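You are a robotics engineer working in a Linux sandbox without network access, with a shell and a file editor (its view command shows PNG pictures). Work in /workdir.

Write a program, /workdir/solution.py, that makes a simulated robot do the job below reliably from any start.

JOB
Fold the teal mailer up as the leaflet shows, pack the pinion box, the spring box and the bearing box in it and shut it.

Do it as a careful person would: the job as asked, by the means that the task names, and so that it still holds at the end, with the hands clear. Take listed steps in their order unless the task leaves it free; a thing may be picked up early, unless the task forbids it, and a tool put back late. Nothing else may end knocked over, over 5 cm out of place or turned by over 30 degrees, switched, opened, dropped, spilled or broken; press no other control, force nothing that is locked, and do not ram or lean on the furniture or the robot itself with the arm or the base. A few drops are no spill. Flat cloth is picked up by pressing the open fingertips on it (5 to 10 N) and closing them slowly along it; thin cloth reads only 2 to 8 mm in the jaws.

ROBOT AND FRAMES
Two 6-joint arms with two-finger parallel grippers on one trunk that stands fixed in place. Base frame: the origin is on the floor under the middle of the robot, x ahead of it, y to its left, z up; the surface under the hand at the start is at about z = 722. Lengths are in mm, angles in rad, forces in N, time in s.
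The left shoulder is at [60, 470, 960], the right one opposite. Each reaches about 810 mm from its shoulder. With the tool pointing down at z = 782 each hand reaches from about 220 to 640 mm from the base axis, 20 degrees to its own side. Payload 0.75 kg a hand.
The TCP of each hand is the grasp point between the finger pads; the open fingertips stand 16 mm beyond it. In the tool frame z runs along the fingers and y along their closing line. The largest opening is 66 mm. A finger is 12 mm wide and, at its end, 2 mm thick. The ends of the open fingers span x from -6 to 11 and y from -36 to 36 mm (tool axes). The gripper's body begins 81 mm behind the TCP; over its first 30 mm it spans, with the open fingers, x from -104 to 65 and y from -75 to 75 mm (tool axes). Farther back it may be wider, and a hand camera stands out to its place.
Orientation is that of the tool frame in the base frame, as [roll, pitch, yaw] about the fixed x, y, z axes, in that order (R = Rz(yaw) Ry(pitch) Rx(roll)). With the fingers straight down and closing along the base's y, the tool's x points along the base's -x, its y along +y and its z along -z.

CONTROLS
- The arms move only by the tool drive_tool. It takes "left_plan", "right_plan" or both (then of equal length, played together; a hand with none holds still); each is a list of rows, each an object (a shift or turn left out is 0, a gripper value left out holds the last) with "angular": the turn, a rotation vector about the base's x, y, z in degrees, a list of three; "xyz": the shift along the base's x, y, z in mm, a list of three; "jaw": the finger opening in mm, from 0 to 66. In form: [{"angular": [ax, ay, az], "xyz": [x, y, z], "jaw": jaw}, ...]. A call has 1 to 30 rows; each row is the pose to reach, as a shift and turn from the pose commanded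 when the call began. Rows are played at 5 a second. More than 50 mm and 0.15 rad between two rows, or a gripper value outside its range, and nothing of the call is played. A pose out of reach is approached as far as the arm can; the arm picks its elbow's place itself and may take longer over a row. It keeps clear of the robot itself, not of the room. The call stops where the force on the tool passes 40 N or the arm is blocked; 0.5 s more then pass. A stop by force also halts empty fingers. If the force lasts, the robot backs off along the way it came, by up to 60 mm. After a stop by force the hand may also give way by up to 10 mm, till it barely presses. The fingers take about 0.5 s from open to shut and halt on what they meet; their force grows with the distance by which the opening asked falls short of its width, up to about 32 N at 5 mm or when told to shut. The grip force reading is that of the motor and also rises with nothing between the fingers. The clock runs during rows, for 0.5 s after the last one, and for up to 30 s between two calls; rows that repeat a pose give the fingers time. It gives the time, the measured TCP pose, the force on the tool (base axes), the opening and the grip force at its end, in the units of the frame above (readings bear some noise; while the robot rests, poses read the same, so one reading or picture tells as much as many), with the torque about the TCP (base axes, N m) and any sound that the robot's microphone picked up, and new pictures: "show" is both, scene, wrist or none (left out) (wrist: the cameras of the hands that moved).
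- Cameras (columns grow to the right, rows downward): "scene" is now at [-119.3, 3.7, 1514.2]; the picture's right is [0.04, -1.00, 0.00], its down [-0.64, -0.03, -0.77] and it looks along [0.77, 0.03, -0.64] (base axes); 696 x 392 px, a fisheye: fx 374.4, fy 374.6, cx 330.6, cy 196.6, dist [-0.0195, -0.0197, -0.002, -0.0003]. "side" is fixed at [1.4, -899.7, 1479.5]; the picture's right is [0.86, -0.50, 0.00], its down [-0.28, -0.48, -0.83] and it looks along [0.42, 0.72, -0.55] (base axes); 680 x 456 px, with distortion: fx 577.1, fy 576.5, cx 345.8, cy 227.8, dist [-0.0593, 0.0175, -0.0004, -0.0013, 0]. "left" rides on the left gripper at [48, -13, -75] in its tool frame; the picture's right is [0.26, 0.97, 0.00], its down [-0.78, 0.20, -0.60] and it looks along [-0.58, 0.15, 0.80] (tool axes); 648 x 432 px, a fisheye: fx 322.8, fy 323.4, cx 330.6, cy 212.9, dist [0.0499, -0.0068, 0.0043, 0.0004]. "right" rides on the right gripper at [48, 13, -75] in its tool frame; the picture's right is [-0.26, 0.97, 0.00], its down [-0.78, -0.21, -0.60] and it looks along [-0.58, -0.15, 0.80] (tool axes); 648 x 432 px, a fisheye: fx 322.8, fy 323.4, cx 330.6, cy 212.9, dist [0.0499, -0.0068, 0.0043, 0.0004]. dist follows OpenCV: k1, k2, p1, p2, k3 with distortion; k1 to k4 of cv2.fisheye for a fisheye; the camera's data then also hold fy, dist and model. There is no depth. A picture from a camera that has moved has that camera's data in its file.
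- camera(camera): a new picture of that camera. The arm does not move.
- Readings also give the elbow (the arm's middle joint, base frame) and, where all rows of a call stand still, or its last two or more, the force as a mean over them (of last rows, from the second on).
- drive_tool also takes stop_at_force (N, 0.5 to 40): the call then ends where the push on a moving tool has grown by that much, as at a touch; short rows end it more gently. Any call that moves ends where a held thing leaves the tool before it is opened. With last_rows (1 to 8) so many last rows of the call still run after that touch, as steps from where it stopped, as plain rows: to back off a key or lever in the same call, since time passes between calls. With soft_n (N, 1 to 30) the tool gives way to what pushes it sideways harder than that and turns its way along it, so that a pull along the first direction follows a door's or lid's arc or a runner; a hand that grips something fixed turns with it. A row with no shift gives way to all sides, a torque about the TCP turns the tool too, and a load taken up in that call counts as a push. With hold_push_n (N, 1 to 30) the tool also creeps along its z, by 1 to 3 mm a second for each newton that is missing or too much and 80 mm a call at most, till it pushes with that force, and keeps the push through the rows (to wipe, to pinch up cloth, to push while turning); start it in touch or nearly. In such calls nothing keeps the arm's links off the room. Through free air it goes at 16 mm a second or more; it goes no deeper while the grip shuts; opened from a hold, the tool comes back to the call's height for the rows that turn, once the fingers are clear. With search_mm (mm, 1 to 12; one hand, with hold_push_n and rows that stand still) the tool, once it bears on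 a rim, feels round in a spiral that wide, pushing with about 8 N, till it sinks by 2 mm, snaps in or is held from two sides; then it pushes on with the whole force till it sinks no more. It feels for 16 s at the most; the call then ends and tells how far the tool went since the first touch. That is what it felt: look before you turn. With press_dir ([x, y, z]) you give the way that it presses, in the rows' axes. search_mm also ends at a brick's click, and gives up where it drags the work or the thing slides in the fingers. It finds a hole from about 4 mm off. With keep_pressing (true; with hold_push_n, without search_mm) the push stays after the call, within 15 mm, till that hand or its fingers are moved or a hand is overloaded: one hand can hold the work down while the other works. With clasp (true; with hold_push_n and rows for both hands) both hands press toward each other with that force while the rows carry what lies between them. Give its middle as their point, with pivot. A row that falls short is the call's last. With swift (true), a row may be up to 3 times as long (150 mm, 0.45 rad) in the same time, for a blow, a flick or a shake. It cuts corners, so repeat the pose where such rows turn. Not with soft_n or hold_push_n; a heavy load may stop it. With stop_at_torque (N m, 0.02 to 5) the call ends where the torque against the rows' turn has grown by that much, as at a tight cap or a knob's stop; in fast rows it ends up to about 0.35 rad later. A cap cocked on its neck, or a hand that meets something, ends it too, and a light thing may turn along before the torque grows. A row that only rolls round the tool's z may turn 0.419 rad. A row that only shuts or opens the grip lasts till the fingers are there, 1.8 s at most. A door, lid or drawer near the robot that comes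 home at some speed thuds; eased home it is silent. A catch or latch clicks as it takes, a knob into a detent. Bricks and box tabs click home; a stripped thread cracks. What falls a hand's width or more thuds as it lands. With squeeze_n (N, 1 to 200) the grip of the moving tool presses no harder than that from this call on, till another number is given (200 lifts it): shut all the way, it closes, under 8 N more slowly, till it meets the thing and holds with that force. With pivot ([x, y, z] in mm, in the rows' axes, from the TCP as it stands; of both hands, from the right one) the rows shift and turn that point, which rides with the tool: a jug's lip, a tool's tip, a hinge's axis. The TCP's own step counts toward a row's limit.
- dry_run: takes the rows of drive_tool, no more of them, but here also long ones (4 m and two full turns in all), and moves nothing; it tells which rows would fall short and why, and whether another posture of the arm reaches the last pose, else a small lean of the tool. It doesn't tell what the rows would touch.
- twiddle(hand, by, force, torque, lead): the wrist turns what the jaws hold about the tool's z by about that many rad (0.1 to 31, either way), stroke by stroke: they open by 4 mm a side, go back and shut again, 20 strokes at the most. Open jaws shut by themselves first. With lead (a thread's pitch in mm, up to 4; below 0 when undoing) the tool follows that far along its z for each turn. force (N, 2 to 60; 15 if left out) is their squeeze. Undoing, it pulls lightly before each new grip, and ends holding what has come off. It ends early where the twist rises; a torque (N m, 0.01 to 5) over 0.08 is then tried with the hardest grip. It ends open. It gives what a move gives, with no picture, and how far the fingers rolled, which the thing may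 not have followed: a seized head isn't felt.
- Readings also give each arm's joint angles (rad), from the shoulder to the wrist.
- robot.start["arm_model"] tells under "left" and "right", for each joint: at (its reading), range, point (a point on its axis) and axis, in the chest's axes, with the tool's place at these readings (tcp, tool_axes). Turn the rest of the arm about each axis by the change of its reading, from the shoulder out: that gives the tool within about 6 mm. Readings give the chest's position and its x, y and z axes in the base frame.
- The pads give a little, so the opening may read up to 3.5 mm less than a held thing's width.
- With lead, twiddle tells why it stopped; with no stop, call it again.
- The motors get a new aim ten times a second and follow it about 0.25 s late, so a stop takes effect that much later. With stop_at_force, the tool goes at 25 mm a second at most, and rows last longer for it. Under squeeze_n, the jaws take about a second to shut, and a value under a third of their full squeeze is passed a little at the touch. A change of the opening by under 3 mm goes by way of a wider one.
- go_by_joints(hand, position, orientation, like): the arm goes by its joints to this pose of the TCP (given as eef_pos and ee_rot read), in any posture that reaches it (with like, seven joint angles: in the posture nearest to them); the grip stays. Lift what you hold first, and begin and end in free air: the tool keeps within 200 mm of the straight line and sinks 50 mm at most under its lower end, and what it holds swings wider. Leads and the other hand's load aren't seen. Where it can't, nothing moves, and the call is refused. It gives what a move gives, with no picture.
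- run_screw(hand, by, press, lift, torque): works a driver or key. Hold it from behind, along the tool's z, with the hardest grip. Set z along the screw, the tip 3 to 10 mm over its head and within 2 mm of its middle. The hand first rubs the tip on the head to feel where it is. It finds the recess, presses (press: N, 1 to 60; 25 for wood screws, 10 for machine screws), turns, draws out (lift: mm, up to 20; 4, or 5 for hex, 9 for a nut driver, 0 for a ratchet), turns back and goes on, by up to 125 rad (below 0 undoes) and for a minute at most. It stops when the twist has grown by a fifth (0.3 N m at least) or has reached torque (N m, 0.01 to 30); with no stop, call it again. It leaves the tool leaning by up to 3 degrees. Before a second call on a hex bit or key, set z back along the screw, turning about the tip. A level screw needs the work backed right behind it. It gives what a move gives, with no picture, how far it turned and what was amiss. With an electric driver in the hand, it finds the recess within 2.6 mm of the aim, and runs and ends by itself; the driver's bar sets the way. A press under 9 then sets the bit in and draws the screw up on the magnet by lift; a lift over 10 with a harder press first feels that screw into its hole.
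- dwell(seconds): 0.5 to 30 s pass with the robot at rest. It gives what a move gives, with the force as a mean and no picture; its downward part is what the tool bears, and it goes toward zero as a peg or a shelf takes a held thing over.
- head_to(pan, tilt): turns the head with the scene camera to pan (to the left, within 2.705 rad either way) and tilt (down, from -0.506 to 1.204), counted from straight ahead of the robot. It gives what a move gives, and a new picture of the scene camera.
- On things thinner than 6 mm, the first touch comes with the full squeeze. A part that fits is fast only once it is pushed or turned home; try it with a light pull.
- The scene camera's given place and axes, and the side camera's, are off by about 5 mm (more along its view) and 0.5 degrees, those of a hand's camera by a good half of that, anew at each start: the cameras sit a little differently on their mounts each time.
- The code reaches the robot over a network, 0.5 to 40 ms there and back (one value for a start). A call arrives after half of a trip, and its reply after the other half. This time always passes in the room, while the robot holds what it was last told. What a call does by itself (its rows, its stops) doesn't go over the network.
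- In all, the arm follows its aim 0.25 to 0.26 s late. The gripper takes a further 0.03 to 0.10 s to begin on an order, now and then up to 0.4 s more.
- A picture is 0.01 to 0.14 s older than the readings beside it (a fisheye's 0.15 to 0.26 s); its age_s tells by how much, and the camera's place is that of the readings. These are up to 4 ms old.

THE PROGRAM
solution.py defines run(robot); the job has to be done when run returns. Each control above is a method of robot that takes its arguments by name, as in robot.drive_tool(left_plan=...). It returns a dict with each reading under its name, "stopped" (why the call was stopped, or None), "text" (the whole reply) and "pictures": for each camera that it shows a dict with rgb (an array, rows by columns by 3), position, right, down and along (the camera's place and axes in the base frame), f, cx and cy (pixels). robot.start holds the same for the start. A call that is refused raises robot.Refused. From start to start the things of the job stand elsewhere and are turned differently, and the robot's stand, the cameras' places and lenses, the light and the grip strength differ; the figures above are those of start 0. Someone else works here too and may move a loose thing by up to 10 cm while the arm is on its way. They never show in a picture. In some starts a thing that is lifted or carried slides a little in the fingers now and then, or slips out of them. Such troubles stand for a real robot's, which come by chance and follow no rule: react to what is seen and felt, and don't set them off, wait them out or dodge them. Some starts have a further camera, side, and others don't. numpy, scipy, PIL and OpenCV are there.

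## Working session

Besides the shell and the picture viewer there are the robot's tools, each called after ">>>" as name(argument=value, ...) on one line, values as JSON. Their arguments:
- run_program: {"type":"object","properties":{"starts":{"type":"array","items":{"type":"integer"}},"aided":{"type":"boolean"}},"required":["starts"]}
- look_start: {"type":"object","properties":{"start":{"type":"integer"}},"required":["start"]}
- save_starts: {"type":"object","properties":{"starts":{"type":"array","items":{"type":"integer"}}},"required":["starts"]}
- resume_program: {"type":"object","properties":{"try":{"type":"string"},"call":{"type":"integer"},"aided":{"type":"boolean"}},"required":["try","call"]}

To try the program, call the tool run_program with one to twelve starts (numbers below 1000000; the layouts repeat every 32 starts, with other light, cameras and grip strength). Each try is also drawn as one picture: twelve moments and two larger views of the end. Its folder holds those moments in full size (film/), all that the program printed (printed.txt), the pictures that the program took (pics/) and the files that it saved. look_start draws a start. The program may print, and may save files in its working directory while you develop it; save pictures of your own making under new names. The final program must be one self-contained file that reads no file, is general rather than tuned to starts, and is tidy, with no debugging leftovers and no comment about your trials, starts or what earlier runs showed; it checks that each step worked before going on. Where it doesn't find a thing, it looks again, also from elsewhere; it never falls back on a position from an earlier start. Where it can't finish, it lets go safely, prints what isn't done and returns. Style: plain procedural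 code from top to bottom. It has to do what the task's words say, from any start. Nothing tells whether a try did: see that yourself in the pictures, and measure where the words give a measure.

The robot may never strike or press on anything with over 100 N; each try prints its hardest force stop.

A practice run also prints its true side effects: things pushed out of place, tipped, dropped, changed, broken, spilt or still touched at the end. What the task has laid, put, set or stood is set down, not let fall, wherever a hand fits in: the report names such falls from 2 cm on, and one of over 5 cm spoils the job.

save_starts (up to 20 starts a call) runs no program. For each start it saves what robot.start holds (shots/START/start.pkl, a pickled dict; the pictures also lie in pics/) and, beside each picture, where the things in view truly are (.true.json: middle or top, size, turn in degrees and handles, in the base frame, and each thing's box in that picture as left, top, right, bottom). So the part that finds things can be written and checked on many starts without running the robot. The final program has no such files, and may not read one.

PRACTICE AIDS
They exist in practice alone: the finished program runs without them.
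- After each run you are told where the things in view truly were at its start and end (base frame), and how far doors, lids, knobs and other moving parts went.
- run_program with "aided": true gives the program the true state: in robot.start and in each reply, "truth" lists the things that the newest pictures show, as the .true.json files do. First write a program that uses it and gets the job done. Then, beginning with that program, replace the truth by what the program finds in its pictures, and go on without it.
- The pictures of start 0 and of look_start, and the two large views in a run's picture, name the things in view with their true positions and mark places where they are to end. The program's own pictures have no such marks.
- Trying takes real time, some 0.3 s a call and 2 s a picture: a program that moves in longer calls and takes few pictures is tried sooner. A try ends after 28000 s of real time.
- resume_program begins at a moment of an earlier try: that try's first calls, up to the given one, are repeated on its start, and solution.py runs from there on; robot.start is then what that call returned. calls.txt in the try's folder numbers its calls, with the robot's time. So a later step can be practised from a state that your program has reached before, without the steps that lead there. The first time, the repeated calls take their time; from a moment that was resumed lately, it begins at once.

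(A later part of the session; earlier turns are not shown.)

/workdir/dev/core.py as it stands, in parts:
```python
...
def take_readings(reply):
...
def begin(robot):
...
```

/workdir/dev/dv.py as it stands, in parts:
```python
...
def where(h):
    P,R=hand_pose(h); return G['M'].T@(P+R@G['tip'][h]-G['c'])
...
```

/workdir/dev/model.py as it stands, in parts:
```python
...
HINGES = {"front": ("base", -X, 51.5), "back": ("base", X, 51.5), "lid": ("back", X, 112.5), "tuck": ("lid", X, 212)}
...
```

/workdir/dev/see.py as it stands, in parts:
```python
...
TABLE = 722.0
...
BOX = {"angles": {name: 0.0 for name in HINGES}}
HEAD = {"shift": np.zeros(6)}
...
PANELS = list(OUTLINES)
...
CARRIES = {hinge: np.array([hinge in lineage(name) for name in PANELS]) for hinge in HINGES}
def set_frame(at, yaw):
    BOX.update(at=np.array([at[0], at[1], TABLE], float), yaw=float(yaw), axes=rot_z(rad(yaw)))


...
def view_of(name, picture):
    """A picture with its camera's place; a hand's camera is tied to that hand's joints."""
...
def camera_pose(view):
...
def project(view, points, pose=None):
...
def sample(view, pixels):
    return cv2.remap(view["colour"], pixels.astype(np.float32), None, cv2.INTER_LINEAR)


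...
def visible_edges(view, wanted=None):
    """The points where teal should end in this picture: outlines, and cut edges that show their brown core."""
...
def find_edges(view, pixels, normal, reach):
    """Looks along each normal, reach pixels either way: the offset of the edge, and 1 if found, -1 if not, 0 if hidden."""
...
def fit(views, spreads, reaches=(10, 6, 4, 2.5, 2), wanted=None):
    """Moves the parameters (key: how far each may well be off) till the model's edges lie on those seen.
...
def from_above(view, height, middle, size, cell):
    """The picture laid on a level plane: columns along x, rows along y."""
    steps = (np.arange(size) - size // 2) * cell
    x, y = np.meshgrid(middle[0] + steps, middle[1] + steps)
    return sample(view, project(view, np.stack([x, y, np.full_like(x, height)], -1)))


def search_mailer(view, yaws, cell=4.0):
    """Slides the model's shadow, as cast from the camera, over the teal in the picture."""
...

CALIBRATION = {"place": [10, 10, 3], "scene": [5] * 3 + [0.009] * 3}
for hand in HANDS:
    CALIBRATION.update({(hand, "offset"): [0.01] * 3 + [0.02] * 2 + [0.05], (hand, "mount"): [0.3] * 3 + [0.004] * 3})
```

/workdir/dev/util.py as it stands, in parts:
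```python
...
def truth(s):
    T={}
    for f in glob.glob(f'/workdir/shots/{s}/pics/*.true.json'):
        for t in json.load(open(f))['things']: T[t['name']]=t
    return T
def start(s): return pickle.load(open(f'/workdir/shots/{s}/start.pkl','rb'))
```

View /tmp/m.png

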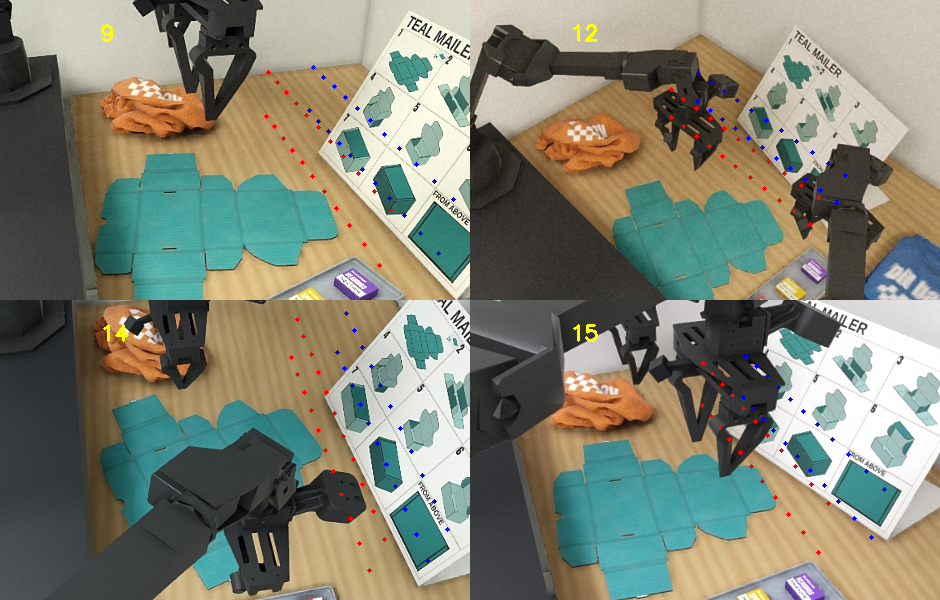

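```bash
cd /workdir; cat > /tmp/t6.py <<'E'
import sys,time,pickle; sys.path.insert(0,'/workdir/dev')
from see import *; import util
from PIL import Image
np.set_printoptions(precision=0,suppress=True,linewidth=200)
class R: pass
out={}; ims=[]
for s in range(32):
    st=util.start(s); r=R(); r.start=st; begin(r); HEAD['shift']=np.zeros(6); A=util.truth(s); T=A['teal mailer']
    v=view_of('scene',st['pictures']['scene']); set_frame(T['centre'],T['yaw']+90)
    n=fit([v],{'scene':[5]*3+[.009]*3},(25,15,8,4,2))
    c=from_above(v,TABLE,[700,100],300,2.5); mx=c.max(-1); sat=np.ptp(c,axis=-1)/(mx+1)
    wood=(c[...,0]>c[...,2]*1.25)&(mx>60); white=(sat<0.17)&(mx>np.median(mx[wood])*0.85)
    e=wood[:,:-3]&white[:,3:]; yy,xx=np.where(e); P=np.c_[700+(xx+1.5-150)*2.5,100+(yy-150)*2.5]; P=P[(P[:,0]>570)&(P[:,0]<800)]
    best=max(((np.abs(P[:,0]-k*(P[:,1]-100)-x0)<3.5).sum(),x0,k) for k in np.arange(-.3,.3,.01) for x0 in np.arange(580,780,2.))
    _,x0,k=best; I=P[np.abs(P[:,0]-k*(P[:,1]-100)-x0)<4]; ya,yb=np.percentile(I[:,1],[1,99])
    out[s]=(x0,k,ya,yb); print(s,'x@100 %.0f'%x0,'ends (%.0f,%.0f) (%.0f,%.0f)'%(x0+k*(ya-100),ya,x0+k*(yb-100),yb),best[0])
pickle.dump(out,open('dev/leaflet.pkl','wb'))
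E
python3 /tmp/t6.py
```

```text
0 x@100 778 ends (756,-175) (777,82) 212
1 x@100 636 ends (676,-98) (596,298) 346
2 x@100 664 ends (664,-45) (664,365) 294
3 x@100 732 ends (720,-130) (729,48) 168
4 x@100 656 ends (660,-92) (653,241) 272
5 x@100 696 ends (690,-178) (698,211) 333
6 x@100 664 ends (678,-12) (628,398) 385
7 x@100 716 ends (720,-108) (712,300) 277
8 x@100 714 ends (655,-103) (758,252) 258
9 x@100 650 ends (664,-185) (644,215) 396
10 x@100 672 ends (703,-72) (631,330) 200
11 x@100 646 ends (624,12) (670,197) 139
12 x@100 698 ends (630,-134) (730,209) 127
13 x@100 722 ends (709,55) (712,65) 5
14 x@100 656 ends (674,-150) (645,262) 383
15 x@100 660 ends (717,-112) (611,280) 314
16 x@100 660 ends (671,-180) (655,224) 333
17 x@100 662 ends (701,-86) (618,310) 243
18 x@100 646 ends (664,-208) (640,198) 338
19 x@100 648 ends (655,-122) (642,284) 213
20 x@100 690 ends (670,26) (758,352) 324
21 x@100 680 ends (628,-172) (699,202) 377
22 x@100 654 ends (615,-50) (718,348) 306
23 x@100 696 ends (696,-75) (696,278) 268
24 x@100 622 ends (622,-3) (622,392) 392
25 x@100 702 ends (725,-38) (660,350) 331
26 x@100 646 ends (640,-108) (651,253) 254
27 x@100 656 ends (651,-132) (658,225) 305
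28 x@100 684 ends (686,-86) (682,328) 247
29 x@100 706 ends (698,40) (740,359) 215
30 x@100 652 ends (611,-58) (713,333) 368
31 x@100 648 ends (671,-130) (634,243) 281
```

```bash
cd /workdir; mkdir -p old; cp -r dev old/dev_0400; grep -h "" runs/037_start7/printed.txt runs/038_start7/printed.txt runs/040_start7/printed.txt | grep -v NOTE | cut -c1-170 | awk 'NR%1==0' | head -70
```

```text
up [-12.7  41.5 135.5] F [3 0 4] j0 lid=11 BW=114 box(3,-2,-2) tilt[1]
over [26.6 26.7 41.4] F [ 7 -1 -2] j0 BW=135 RLW=-8 lid=-4 box(3,-1,-2) 
crease 10 140 [25.3 28.4 39.8] F [ 8 -1  7] j0 BW=136 RLW=-9 RBE=-2 lid=-5 box(2,-1,-1) 
crease 16 140 [20.2 30.8 33.6] F [8 0 7] j0 BW=137 RLW=-7 LBE=-5 RBE=-5 lid=-3 box(-5,2,4) 
crease 21 141 [18.6 32.2 31.1] F [10 -1  9] j0 BW=139 RLW=-11 LBE=-10 RBE=-9 lid=-4 box(-7,3,4) 
crease 25 145 [17.3 33.  28.4] F [11 -2 14] j0 BW=143 RLW=-16 LBE=-18 RBE=-16 lid=-6 box(-7,3,5) 
crease 28 152 [14.3 32.8 23.8] F [10  1 26] j0 BW=150 RLW=-32 LBE=-38 RBE=-37 lid=-7 box(-8,4,5) 
crease 30 159 [12.  32.5 18.9] F [11  0 27] j0 BW=157 RLW=-45 LBE=-59 RBE=-65 lid=-6 box(-8,4,5) 
back [137.6 109.6 180. ] F [-10   1   0] j0 RBE=-32 BW=90 RLW=-20 box(-10,5,6) 
  look [323. 133.] 10 LBE=15 back=89 RBE=-32 RW=-20
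MARK b 38
tuck held [ 49.4  33.3 193.5] F [0 0 4] j2 RLW=-20 RBE=-32 BW=90 box(0,0,0) 
moved [ 51.   34.2 238.1] F [-1 -2 -5] j66 RBE=-32 RLW=-20 BW=87 box(-5,1,0) 
MARK c 42
rolled [-75.5  30.8  21.5] F [-6  2 20] j60 FW=39 BW=82 LBE=-29 RBE=-32 box(0,0,0) 
front [-78.9  30.1  64.6] F [ 6 -6 -5] j66 FW=14 BW=82 RBE=-32 RLW=-20 box(3,-1,0) 
MARK d 50
  look [373. 130.] -3 LBE=15 front=14 back=82 RBE=-32 RW=-20
up [-28.6  23.9  58.5] F [ 2 -4 -3] j49 FW=92 RBE=-32 BW=82 RLW=-20 box(0,0,0) 
crease 10 143 [-2.8 23.8 40.5] F [-2  1 10] j25 FW=142 RBE=-32 BW=81 RFE=-14 LFE=-14 RLW=-20 LBE=-29 box(1,0,-1) 
crease 16 147 [-0.6 23.8 37.8] F [-6  3 15] j24 FW=146 RBE=-32 BW=81 RFE=-25 LFE=-25 LBE=-29 RLW=-20 box(1,0,-1) 
crease 21 153 [ 1.9 23.8 32.8] F [-5  2 16] j24 FW=152 RBE=-32 BW=81 RFE=-48 LFE=-48 LBE=-29 RLW=-20 box(1,0,-1) 
crease 25 161 [ 4.7 23.9 27. ] F [-2  0 15] j24 FW=160 RBE=-32 BW=81 RFE=-74 LFE=-74 LBE=-29 RLW=-20 box(1,0,-1) 
back [-40.6  26.4 129. ] F [-1  1 -5] j58 RBE=-32 BW=81 FW=91 RFE=-36 RLW=-20 LFE=-36 box(1,1,-1) 
  look [374. 131.] -4 LBE=15 RFE=-36 front=91 back=81 RBE=-32 RW=-20 LFE=-36
MARK e 62
rolled [-38.8 173.7  21.5] F [-5  5 18] j56 LIW=40 RBE=-32 BW=81 LFE=-40 FW=80 RFE=-36 RLW=-20 box(0,0,0) 
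  look [374. 131.] -4 LBE=15 RFE=-36 front=80 back=81 RBE=-32 LI=15 RW=-20 LFE=-37
MARK a 71
ear 120 [24.  65.8 26.4] F [ 6  1 -7] j0 LBE=124 RBE=-32 BW=88 LFE=-36 FW=80 RFE=-36 box(0,0,0) 
ear over [30.5 52.4 24.4] F [-6  5  5] j0 LBE=150 RBE=-32 BW=83 LFE=-36 FW=80 RFE=-36 box(0,0,0) 
ear done [ 26.4 153.9  95. ] F [ 5  0 -5] j0 RBE=-32 BW=78 LIW=15 FW=80 RFE=-36 LBE=76 RLW=-20 box(0,0,0) 
ear 120 [-20.7  67.2  23.2] F [-6  3  5] j0 LFE=122 LBE=76 RBE=-32 BW=78 FW=88 RFE=-36 LIW=15 box(0,0,0) 
ear over [-26.1  56.6  23.7] F [ 8  2 -7] j0 LFE=140 RBE=-32 LBE=76 BW=79 FW=79 RFE=-36 RLW=-20 box(0,0,0) 
ear done [-27.4 154.4  95.7] F [ 6 -1 -6] j0 RBE=-32 BW=79 LIW=15 FW=79 RFE=-36 LFE=72 RLW=-20 box(0,0,0) 
  look [374. 131.] -4 LBE=76 RFE=-36 front=79 back=79 RBE=-32 LI=15 RW=-20 LFE=72
MARK b 85
scooped [-13.  165.1  65.4] F [ 7  2 -6] j64 LIW=23 RBE=-32 BW=79 LWT=5 LOW=11 LFE=72 FW=79 RFE=-36 LBE=76 box(0,0,0) 
raised [-18.6  61.7 137.1] F [-6  5  1] j64 RBE=-32 LIW=31 BW=78 LWT=10 FW=79 RFE=-36 LFE=85 RLW=-20 box(0,0,0) 
curled [-16.2   8.4  84.6] F [-7  3  4] j64 LIW=49 RBE=-31 BW=78 LWT=52 FW=79 LFE=90 LOW=90 LBE=90 box(0,0,0) 
left flap [-21.1 159.4 185.6] F [-1 -1 -6] j64 RBE=-31 BW=78 FW=79 RFE=-36 RLW=-20 LIW=22 LBE=76 box(0,0,0) 
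  look [374. 131.] -4 LBE=76 RFE=-36 front=79 back=78 RBE=-31 LI=22 RW=-20 LFE=72
MARK c 92
upright [-12.2 112.7 107.6] F [-6  6  0] j50 LIW=24 RBE=-31 LWT=27 BW=78 LFE=83 LOW=67 FW=79 RFE=-36 box(0,0,0) 
die [-11.8  68.2  62.6] F [ 2 -1  5] j60 LIW=47 LWT=55 LFE=87 LOW=81 RBE=-31 LBE=87 BW=78 FW=79 box(0,0,0) 
down [-10.5  71.7  34.4] F [-5  5  5] j28 LIW=81 LWT=70 LOW=90 LFE=90 LBE=92 RBE=-31 BW=78 FW=80 RFE=-36 box(0,0,0) 
   TROUBLE stopped in row 3 (left hand): the held thing left the tool; the commanded pose is now the measured one
MARK d 99
  look [374. 131.] -4 LBE=89 RFE=-36 front=80 LO=90 LT=63 back=79 RBE=-31 LI=108 RW=-20 LFE=89
  look [369. 134.] -3 LBE=76 RFE=-36 front=79 back=79 RBE=-31 LI=22 RW=-21 LFE=72
front squared [-54.5  20.6  45.6] F [-7  7  5] j0 FW=93 LFE=88 RBE=-31 RFE=-36 BW=79 LOW=40 LBE=76 RLW=-21 box(1,1,0) 
back squared [ 26.1  23.1 203.9] F [10 -8  0] j0 TF=2 RBE=-31 BW=93 RFE=-36 FW=89 lid=9 RLW=-21 box(1,1,0) 
off [ 67.   23.1 253.4] F [ 0 -1 -5] j0 RBE=-31 BW=89 RFE=-36 FW=89 RLW=-21 LBE=84 box(1,1,0) 
  look [370. 135.] -3 LBE=84 RFE=-36 front=89 back=89 RBE=-31 LI=22 RW=-21 LFE=72
MARK a 103
upright [-13.2 112.4 106.9] F [-5  6  1] j50 LIW=24 LWT=26 RBE=-31 BW=87 RFE=-36 FW=87 LOW=68 LFE=87 box(-0,1,0) 
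die [-11.5  69.5  62.5] F [2 0 4] j60 LIW=47 LWT=55 LFE=88 LOW=82 LBE=88 RBE=-31 BW=86 RFE=-36 FW=87 box(-0,1,0) 
down [-10.5  72.1  34. ] F [-4  5  5] j28 LIW=50 LWT=98 LFE=89 LOW=90 LBE=89 RBE=-31 BW=86 RFE=-36 FW=87 box(-0,1,0) 
near [-10.1  77.4  33.7] F [ 7 -7 -6] j18 LWT=91 LIW=73 LFE=89 LOW=89 LBE=89 RBE=-31 BW=86 RFE=-36 FW=87 box(-0,1,0) 
pinched [-10.7  77.6  33.8] F [ 3 -4 -8] j18 LWT=90 LIW=74 LFE=89 LOW=89 LBE=89 RBE=-31 BW=86 RFE=-36 FW=87 box(-0,1,0) 
dragged [-10.6  77.3  32.7] F [-7  4 19] j18 LIW=75 LWT=89 LFE=89 LOW=89 LBE=89 RBE=-31 BW=86 RFE=-36 FW=87 box(-0,1,0) 
dragged [-9.4 76.7 27.1] F [-5  3 18] j19 LIW=75 LOW=89 LFE=89 LWT=89 LBE=89 RBE=-31 BW=86 RFE=-36 FW=87 box(-0,1,0) 
dragged [-7.4 76.  21.6] F [-5  3 17] j21 LIW=77 LOW=89 LFE=89 LWT=88 LBE=89 RBE=-31 BW=86 RFE=-36 FW=87 box(-0,1,0) 
  look [370. 136.] -3 LBE=89 RFE=-36 front=87 LO=89 LT=88 back=86 RBE=-31 LI=77 RW=-21 LFE=89
MARK d 114
hard [-7.2 80.4 20.5] F [-1  0 13] j8 LIW=108 LOW=90 LFE=90 LWT=73 LBE=90 RBE=-31 BW=86 RFE=-36 FW=87 box(0,0,0) 
  look [370. 136.] -3 LBE=89 RFE=-36 front=87 LO=90 LT=76 back=86 RBE=-31 LI=103 RW=-21 LFE=89
MARK e 119
```

```bash
cd /workdir; cat > dev/find.py <<'E'
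from see import *

# ---------------------------------------------------------------- looking
CALIBRATION = {"place": [10, 10, 3], "scene": [5] * 3 + [0.009] * 3}
for hand in HANDS:
    CALIBRATION.update({(hand, "offset"): [0.01] * 3 + [0.02] * 2 + [0.05], (hand, "mount"): [0.3] * 3 + [0.004] * 3})
LATCHED = set()


def pictures(robot, *cameras):
    take_readings(robot.dwell(seconds=0.5))
    return [view_of(name, robot.camera(camera=name)["pictures"][name]) for name in cameras]


def support(views, wanted, reach=4):
    """How well the pictures bear out the edges of these panels."""
    total = 0.0
    for view in views:
        points, _, pixels, normal, gain = visible_edges(view, wanted)
        if len(points):
            limit = np.clip(reach * np.linalg.norm(gain, axis=1), 1.5, 45)
            offset, state = find_edges(view, pixels, normal, limit)
            total += np.where(state > 0, 1 - np.minimum(1, (offset / limit) ** 2), 0.3 * state).sum()
    return total


def locate(views, changed):
    """Fits the mailer to new pictures; changed gives the range to search for each hinge that was worked on.
    Gives the share of the model's edge points that were found."""
    steady = ~np.any([np.zeros(len(PANELS), bool)] + [CARRIES[name] for name in changed], axis=0)
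    loose = {name: [3] for name in HINGES if name not in LATCHED}
    fit(views, {"place": [10, 10, 5]}, (14, 8, 5), steady)
    for name, (low, high) in changed.items():
        scores = []
        for angle in np.arange(low, high + 1, 5.0):
            BOX["angles"][name] = angle
            scores.append((support(views, CARRIES[name]), angle))
        BOX["angles"][name], loose[name] = max(scores)[1], [6]
    found, missed = fit(views, {"place": [4, 4, 2], **loose}, (6, 4, 2.5, 2)).sum(1)
    return found / max(found + missed, 60)


def look(robot, *hands, changed={}):
    """Brings the mailer's place and angles up to date, searching the whole table if it isn't where it was."""
    views, before = pictures(robot, "scene", *hands), (BOX["at"], BOX["yaw"], dict(BOX["angles"]))
    share = locate(views, changed)
    if share < 0.5:
        BOX["angles"].update(before[2])
        search_mailer(views[0], before[1] + np.arange(-60, 61, 6))
        share = locate(views, changed)
    seen(robot, views, before, changed, share)
    return views


def seen(*a): pass


# ---------------------------------------------------------------- the small boxes
SIZES = {"pinion box": (62, 44), "spring box": (56, 40), "bearing box": (50, 36)}
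HEIGHT, TRAY_FLOOR = 16, 726.0


def tint(colour, name):
    """High on the box of that name: red, yellow or purple."""
    red, green, blue = np.moveaxis(colour, -1, 0)
    level = {"pinion box": red - np.maximum(green, blue) - np.abs(green - blue), "spring box": np.minimum(red, green) - blue,
             "bearing box": np.minimum(1.5 * red, blue) - green}[name]
    return np.maximum(level / (colour.max(-1) + 20), 0)


def part_match(view, name, top, poses):
    """For each x, y, yaw: the tint on the box's coloured faces less that on its white band and round it."""
    half, eye = np.array(SIZES[name]) / 2, camera_pose(view)[0]
    along, across = np.linspace(-1, 1, 9) * (half[0] - 3), np.linspace(-1, 1, 7) * (half[1] - 3)
    face = [(u, v, 0) for u in along for v in (half[1] - 2, half[1] * 0.6)]
    face += [(u, v, 0) for u in (2 - half[0], half[0] - 2) for v in across[2:]] + [(u, -0.15 * half[1], 0) for u in along[::2]]
    band = [(u, -0.45 * half[1], 0) for u in along[::2]]
    rim = np.array([(u, s * half[1], 0, s) for u in along for s in (1, -1)] + [(s * half[0], v, s, 0) for v in across for s in (1, -1)])
    c, s = np.cos(rad(poses[:, 2])), np.sin(rad(poses[:, 2]))
    turn = np.stack([np.c_[c, s], np.c_[-s, c]], 1)
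    edge, out = poses[:, None, :2] + rim[:, :2] @ turn, rim[:, 2:] @ turn
    near = ((eye[:2] - edge) * out).sum(-1) > 0

    def level(xy, z):
        return sample(view, project(view, np.concatenate([xy, np.broadcast_to(z, xy.shape[:2])[..., None]], -1)))

    inside, white = [level(poses[:, None, :2] + np.array(p)[:, :2] @ turn, top).mean(1) for p in (face, band)]
    around = level(edge + 2.5 * out, top - HEIGHT * near).mean(1)
    return inside - 0.8 * around - 0.2 * white


def find_part(view, name, floor=TRAY_FLOOR, middle=(430, -40), span=620):
    """The best match for a box in one picture: its score, and x, y and the yaw of its length."""
    view, top, size = dict(view, colour=tint(view["colour"], name)), floor + HEIGHT, int(span / 3)
    plan = from_above(view, top, middle, size, 3.0)
    spots, results = cv2.GaussianBlur(plan, (0, 0), 4) - cv2.GaussianBlur(plan, (0, 0), 12), []
    for _ in range(3):
        spot = cv2.minMaxLoc(spots)[3]
        cv2.circle(spots, spot, 14, -1, -1)
        pose = np.r_[np.array(middle) + (np.array(spot) - size // 2) * 3.0, 0]
        for step, turn, count in ((3.5, 15, 12), (1.2, 4, 4), (0.4, 1.2, 4)):
            poses = pose + np.mgrid[-4:5, -4:5, -count:count + 1].reshape(3, -1).T * [step, step, turn]
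            scores = part_match(view, name, top, poses)
            pose = poses[scores.argmax()]
        results.append((scores.max(), pose))
    return max(results, key=lambda result: result[0])
E
python3 - <<'E'
s=open('/workdir/dev/see.py').read()
s=s[:s.index('\n\nCALIBRATION =')]
open('/workdir/dev/see.py','w').write(s)
E
cat > /tmp/t7.py <<'E'
import sys,time,pickle; sys.path.insert(0,'/workdir/dev')
from find import *; import util
np.set_printoptions(precision=0,suppress=True,linewidth=200)
class R: pass
t=time.time()
for s in range(32):
    st=util.start(s); r=R(); r.start=st; begin(r); HEAD['shift']=np.zeros(6); A=util.truth(s); T=A['teal mailer']
    v=view_of('scene',st['pictures']['scene']); set_frame(T['centre'],T['yaw']+90)
    n=fit([v],{'scene':[5]*3+[.009]*3},(25,15,8,4,2)); o=str(s)
    for w in (v,view_of('right',st['pictures']['right'])):
      o+=' |'
      for k in SIZES:
        sc,p=find_part(w,k); e=p-[*A[k]['centre'][:2],A[k]['yaw']]; e[2]=(e[2]+180)%360-180
        o+=' %.2f %d,%d,%d'%(sc,*np.round(e))
    print(o)
print(time.time()-t)
E
python3 /tmp/t7.py
```

```text
0 | 0.26 18,1,179 0.28 18,1,178 0.16 -36,-3,-1 | 0.30 2,5,180 0.38 -17,3,-1 0.28 -19,3,-2
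1 | 0.26 20,-2,-179 0.26 21,-2,-179 0.18 23,-2,-179 | 0.30 38,-1,178 0.32 40,-4,178 0.19 54,-10,176
2 | 0.30 17,-2,-177 0.26 17,-1,-178 0.21 21,-5,172 | 0.23 31,10,-180 0.39 1,14,3 0.26 0,16,2
3 | 0.26 20,-1,-178 0.26 22,0,-179 0.18 25,-1,-178 | 0.31 0,-17,3 0.34 -2,-14,3 0.26 -4,-13,3
4 | 0.27 20,-4,-180 0.26 22,-3,-178 0.19 26,-8,172 | 0.38 -5,22,-2 0.40 -5,21,-2 0.24 -6,19,-2
5 | 0.30 0,0,0 0.26 21,2,179 0.21 24,3,-177 | 0.39 -22,4,0 0.43 -24,4,1 0.26 -27,5,0
6 | 0.25 22,-1,-179 0.26 24,0,-179 0.18 27,1,-178 | 0.31 1,10,0 0.37 1,10,-1 0.26 0,11,-1
7 | 0.25 20,-1,-179 0.26 20,0,-179 0.17 21,1,-178 | 0.28 1,3,2 0.34 -1,8,3 0.29 -1,14,3
8 | 0.33 -1,-1,1 0.27 -2,-1,-1 0.19 23,1,-177 | 0.43 -15,15,0 0.48 -13,13,-1 0.29 -12,11,-2
9 | 0.32 -1,-1,1 0.24 20,5,177 0.19 22,7,-177 | 0.37 9,4,-3 0.34 12,2,-4 0.20 17,-1,-4
10 | 0.28 19,-2,-179 0.26 19,-1,-178 0.19 -36,2,0 | 0.24 10,-31,5 0.44 7,-19,8 0.26 7,-9,8
11 | 0.26 23,-1,-179 0.27 24,0,-179 0.20 -34,0,1 | 0.22 30,-6,-179 0.24 27,-3,-178 0.22 13,-1,3
12 | 0.26 19,-1,-179 0.28 22,-1,-179 0.18 23,-2,-179 | 0.32 -6,-5,0 0.33 -7,-5,1 0.26 -8,-5,1
13 | 0.29 20,-1,-178 0.25 23,-3,-180 0.18 24,-2,-180 | 0.01 337,-56,-86 0.33 -20,15,-4 0.25 -22,11,-5
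14 | 0.40 -5,-2,0 0.37 -3,-2,-1 0.25 -5,-1,-4 | 0.42 8,-18,1 0.46 9,-19,1 0.29 11,-19,1
15 | 0.27 19,2,-179 0.25 19,2,179 0.18 -38,-3,-2 | 0.30 28,0,177 0.36 11,-4,-2 0.26 12,-8,-2
16 | 0.38 -6,-2,0 0.34 -4,-2,4 0.31 -6,-2,-4 | 0.42 -3,-7,-1 0.49 4,-7,2 0.29 7,-8,2
17 | 0.27 -2,0,0 0.29 19,1,-180 0.20 22,2,-178 | 0.01 380,-70,-87 0.38 -6,6,1 0.33 -7,7,0
18 | 0.25 21,0,-180 0.26 21,1,-179 0.19 22,0,-180 | 0.32 1,3,1 0.35 1,4,0 0.27 2,5,0
19 | 0.30 17,3,180 0.28 17,3,-179 0.20 21,4,-178 | 0.01 317,-78,-97 0.17 206,344,-87 0.28 -20,2,1
20 | 0.31 -1,-1,0 0.25 21,3,180 0.14 29,-9,-174 | 0.39 1,-7,2 0.41 2,-7,3 0.24 1,-6,2
21 | 0.30 17,-1,-179 0.27 18,-1,-177 0.20 22,-5,173 | 0.01 368,239,-43 0.35 10,-29,6 0.29 4,-23,4
22 | 0.31 -2,-1,1 0.25 20,0,177 0.19 22,1,-179 | 0.35 -1,18,2 0.35 -2,21,2 0.24 -4,25,1
23 | 0.28 -1,-1,0 0.27 19,2,-179 0.19 22,2,180 | 0.37 2,-10,2 0.44 0,-8,3 0.27 0,-5,3
24 | 0.32 17,1,180 0.27 17,2,-178 0.21 22,2,-176 | 0.14 24,-39,157 0.42 -8,-10,0 0.31 -8,-11,0
25 | 0.29 18,0,-178 0.27 18,0,-178 0.20 23,2,-178 | 0.34 4,-4,0 0.35 4,-4,0 0.29 4,-5,1
26 | 0.28 21,0,-178 0.26 21,0,-180 0.19 24,1,-177 | 0.32 0,1,-5 0.41 -1,-7,-4 0.26 -3,-13,-4
27 | 0.34 -1,0,0 0.28 -1,0,0 0.19 22,5,-178 | 0.40 -12,-6,-2 0.42 -12,-8,-2 0.26 -13,-11,-2
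28 | 0.26 24,-2,-177 0.26 25,-2,-176 0.18 29,-6,172 | 0.35 11,-11,-177 0.39 -6,-7,3 0.27 -6,-4,2
29 | 0.26 19,5,180 0.26 19,5,-179 0.13 -36,-8,0 | 0.24 10,0,7 0.15 31,73,98 0.24 -28,3,7
30 | 0.31 20,1,-180 0.25 22,1,180 0.22 25,2,-178 | 0.39 4,-31,5 0.48 4,-26,5 0.20 27,-19,-179
31 | 0.35 1,-1,2 0.29 2,-1,0 0.20 24,4,-179 | 0.02 8,-25,-26 0.43 -6,-2,2 0.26 -10,1,2
18.962678909301758
```

```bash
cd /workdir; python3 - <<'E'
s=open('dev/find.py').read()
a=s.index('def tint('); b=s.index('def find_part')
s=s[:a]+'''def tint(colour, name):
    """Two maps: high on the red, yellow or purple of the box of that name, and high on white."""
    red, green, blue = np.moveaxis(colour, -1, 0)
    level = {"pinion box": red - np.maximum(green, blue) - np.abs(green - blue), "spring box": np.minimum(red, green) - blue,
             "bearing box": 1.4 * (np.minimum(1.5 * red, blue) - green)}[name]
    return np.dstack([np.maximum(level / (colour.max(-1) + 20), 0), colour.min(-1) / 255])


def part_match(view, name, top, poses):
    """For each x, y, yaw: how far the box's coloured faces and the white band on its top stand out."""
    half, eye = np.array(SIZES[name]) / 2, camera_pose(view)[0]
    along, across = np.linspace(-1, 1, 7) * (half[0] - 3), np.linspace(-1, 1, 5) * (half[1] - 3)
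    face = [(u, v * half[1]) for u in along for v in (0.85, 0.4, -0.1)]
    band = [(u, v * half[1]) for u in along for v in (-0.4, -0.8)]
    rim = np.array([(u, s * half[1], 0, s) for u in along for s in (1, -1)] + [(s * half[0], v, s, 0) for v in across for s in (1, -1)])
    c, s = np.cos(rad(poses[:, 2])), np.sin(rad(poses[:, 2]))
    turn = np.stack([np.c_[c, s], np.c_[-s, c]], 1)
    edge, out = poses[:, None, :2] + rim[:, :2] @ turn, rim[:, 2:] @ turn
    near = ((eye[:2] - edge) * out).sum(-1) > 0

    def level(xy, z):
        return sample(view, project(view, np.concatenate([xy, np.broadcast_to(z, xy.shape[:2])[..., None]], -1))).mean(1)

    face, band = [level(poses[:, None, :2] + np.array(points) @ turn, top) for points in (face, band)]
    within, around = level(edge - 1.5 * out, top - 0.8 * HEIGHT * near), level(edge + 2.5 * out, top - HEIGHT * near)
    colour = 0.5 * face[:, 0] + 0.7 * within[:, 0] - around[:, 0] - 0.2 * band[:, 0]
    return colour + np.minimum(0.5 * (band[:, 1] - around[:, 1]), colour)


'''+s[b:]
s=s.replace("plan = from_above(view, top, middle, size, 3.0)","plan = from_above(view, top, middle, size, 3.0)[..., 0]").replace("for step, turn, count in ((3.5, 15, 12), (1.2, 4, 4), (0.4, 1.2, 4)):","for step, turn, count in ((4, 15, 12), (1.4, 4, 4), (0.4, 1.2, 4)):")
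open('dev/find.py','w').write(s)
E
python3 /tmp/t7.py | cut -c1-110
```

```text
0 | 0.41 -1,-2,-1 0.35 -1,-2,-2 0.31 1,-1,-2 | 0.59 -14,3,-1 0.53 -15,3,-2 0.56 -17,2,-2
1 | 0.39 -1,-2,0 0.34 1,-1,0 0.36 1,-2,0 | 0.53 22,1,-2 0.52 25,-3,-2 0.50 30,-7,-3
2 | 0.48 -1,-2,0 0.37 0,-2,0 0.37 0,-2,0 | 0.55 2,10,-1 0.58 1,13,3 0.56 1,16,2
3 | 0.44 1,-3,1 0.37 2,-2,1 0.36 3,-3,0 | 0.52 0,-16,2 0.49 -2,-14,3 0.49 -3,-12,3
4 | 0.50 1,-3,-1 0.40 2,-3,1 0.34 3,-3,-1 | 0.62 -5,22,-2 0.58 -5,20,-2 0.50 -5,19,-3
5 | 0.47 1,-2,-1 0.36 2,-1,-1 0.38 3,-1,1 | 0.64 -22,3,0 0.59 -23,4,0 0.52 -26,5,0
6 | 0.44 2,-3,0 0.38 4,-2,-1 0.38 5,-1,0 | 0.53 1,10,-1 0.56 1,10,-1 0.54 1,11,-1
7 | 0.41 -1,-2,-1 0.35 0,-2,0 0.36 1,-1,-1 | 0.29 21,2,166 0.56 -1,8,3 0.60 -1,14,3
8 | 0.51 0,-1,0 0.41 0,-2,0 0.35 1,-2,0 | 0.43 -15,15,-1 0.77 -13,13,-1 0.65 -12,10,-2
9 | 0.51 0,-3,-1 0.37 2,-3,-1 0.36 3,-3,-1 | 0.60 9,4,-3 0.50 13,1,-3 0.45 18,-2,-3
10 | 0.46 1,-2,0 0.37 1,-1,0 0.37 2,-2,-1 | 0.34 37,-33,173 0.62 7,-19,8 0.61 8,-8,8
11 | 0.43 2,-3,0 0.37 3,-2,1 0.39 4,-1,0 | 0.44 11,-7,2 0.39 12,-4,3 0.42 14,-1,3
12 | 0.43 1,-2,0 0.37 2,-2,0 0.39 3,-3,0 | 0.54 -5,-5,-3 0.50 -7,-5,1 0.55 -7,-5,1
13 | 0.44 0,-2,0 0.33 1,-2,0 0.39 3,-2,0 | 0.01 380,-93,95 0.51 -20,15,-4 0.52 -21,11,-4
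14 | 0.46 2,-3,0 0.42 1,-3,-1 0.38 -2,-2,-3 | 0.61 7,-19,2 0.60 9,-19,1 0.63 10,-19,0
15 | 0.39 -1,-2,0 0.34 -1,-2,-1 0.34 0,-2,-1 | 0.54 10,-1,-2 0.53 11,-5,-2 0.54 12,-8,-2
16 | 0.42 1,-2,-1 0.39 1,-3,-1 0.43 -1,-2,-5 | 0.57 1,-6,2 0.61 3,-7,2 0.62 6,-8,1
17 | 0.46 -1,-3,0 0.39 1,-2,0 0.40 2,-2,0 | 0.01 264,-89,-62 0.62 -6,6,0 0.69 -6,6,0
18 | 0.38 1,-1,-1 0.33 2,-1,-1 0.34 2,-1,0 | 0.56 1,3,0 0.54 1,4,0 0.54 2,5,0
19 | 0.48 -1,-2,0 0.39 0,-3,-2 0.40 1,-2,0 | 0.01 319,-82,-97 0.18 209,323,1 0.63 -20,2,0
20 | 0.49 0,-2,1 0.37 2,-2,0 0.26 5,-12,-4 | 0.64 2,-8,2 0.57 2,-7,2 0.52 2,-6,2
21 | 0.53 -1,-1,0 0.40 0,-2,0 0.38 0,-2,1 | 0.02 371,235,-30 0.33 30,-32,173 0.55 6,-22,5
22 | 0.47 0,-3,-1 0.37 0,-3,-2 0.34 0,-3,0 | 0.59 -1,17,2 0.51 -2,21,2 0.48 -2,24,2
23 | 0.47 0,-1,0 0.39 0,-2,-1 0.38 1,-2,-3 | 0.62 2,-10,2 0.67 1,-8,2 0.56 1,-5,3
24 | 0.55 -2,-1,0 0.40 -1,-2,0 0.40 0,-2,0 | 0.23 24,-38,156 0.66 -8,-10,0 0.70 -7,-11,0
25 | 0.47 -1,-2,0 0.38 0,-2,0 0.37 2,1,-8 | 0.62 4,-4,0 0.54 5,-4,0 0.59 5,-5,0
26 | 0.41 1,-2,1 0.35 2,-2,-1 0.35 3,-1,0 | 0.52 -1,1,-5 0.63 -1,-7,-5 0.56 -2,-13,-5
27 | 0.51 0,-3,1 0.41 2,-2,-1 0.35 1,-2,0 | 0.63 -12,-7,-3 0.63 -11,-9,-2 0.53 -12,-11,-2
28 | 0.43 4,-2,1 0.37 5,-2,0 0.36 7,-2,0 | 0.63 -5,-10,2 0.58 -5,-7,2 0.57 -5,-5,2
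29 | 0.39 -1,-1,0 0.33 0,-1,1 0.24 0,-2,-1 | 0.43 11,0,6 0.20 94,-224,-172 0.44 7,13,7
30 | 0.55 3,-1,1 0.37 3,-1,1 0.41 3,0,0 | 0.62 5,-31,4 0.70 4,-26,5 0.50 4,-21,5
31 | 0.54 2,-2,1 0.42 3,-3,0 0.37 4,-1,0 | 0.05 29,-6,-149 0.64 -6,-2,2 0.58 -9,1,2
20.711222648620605
```

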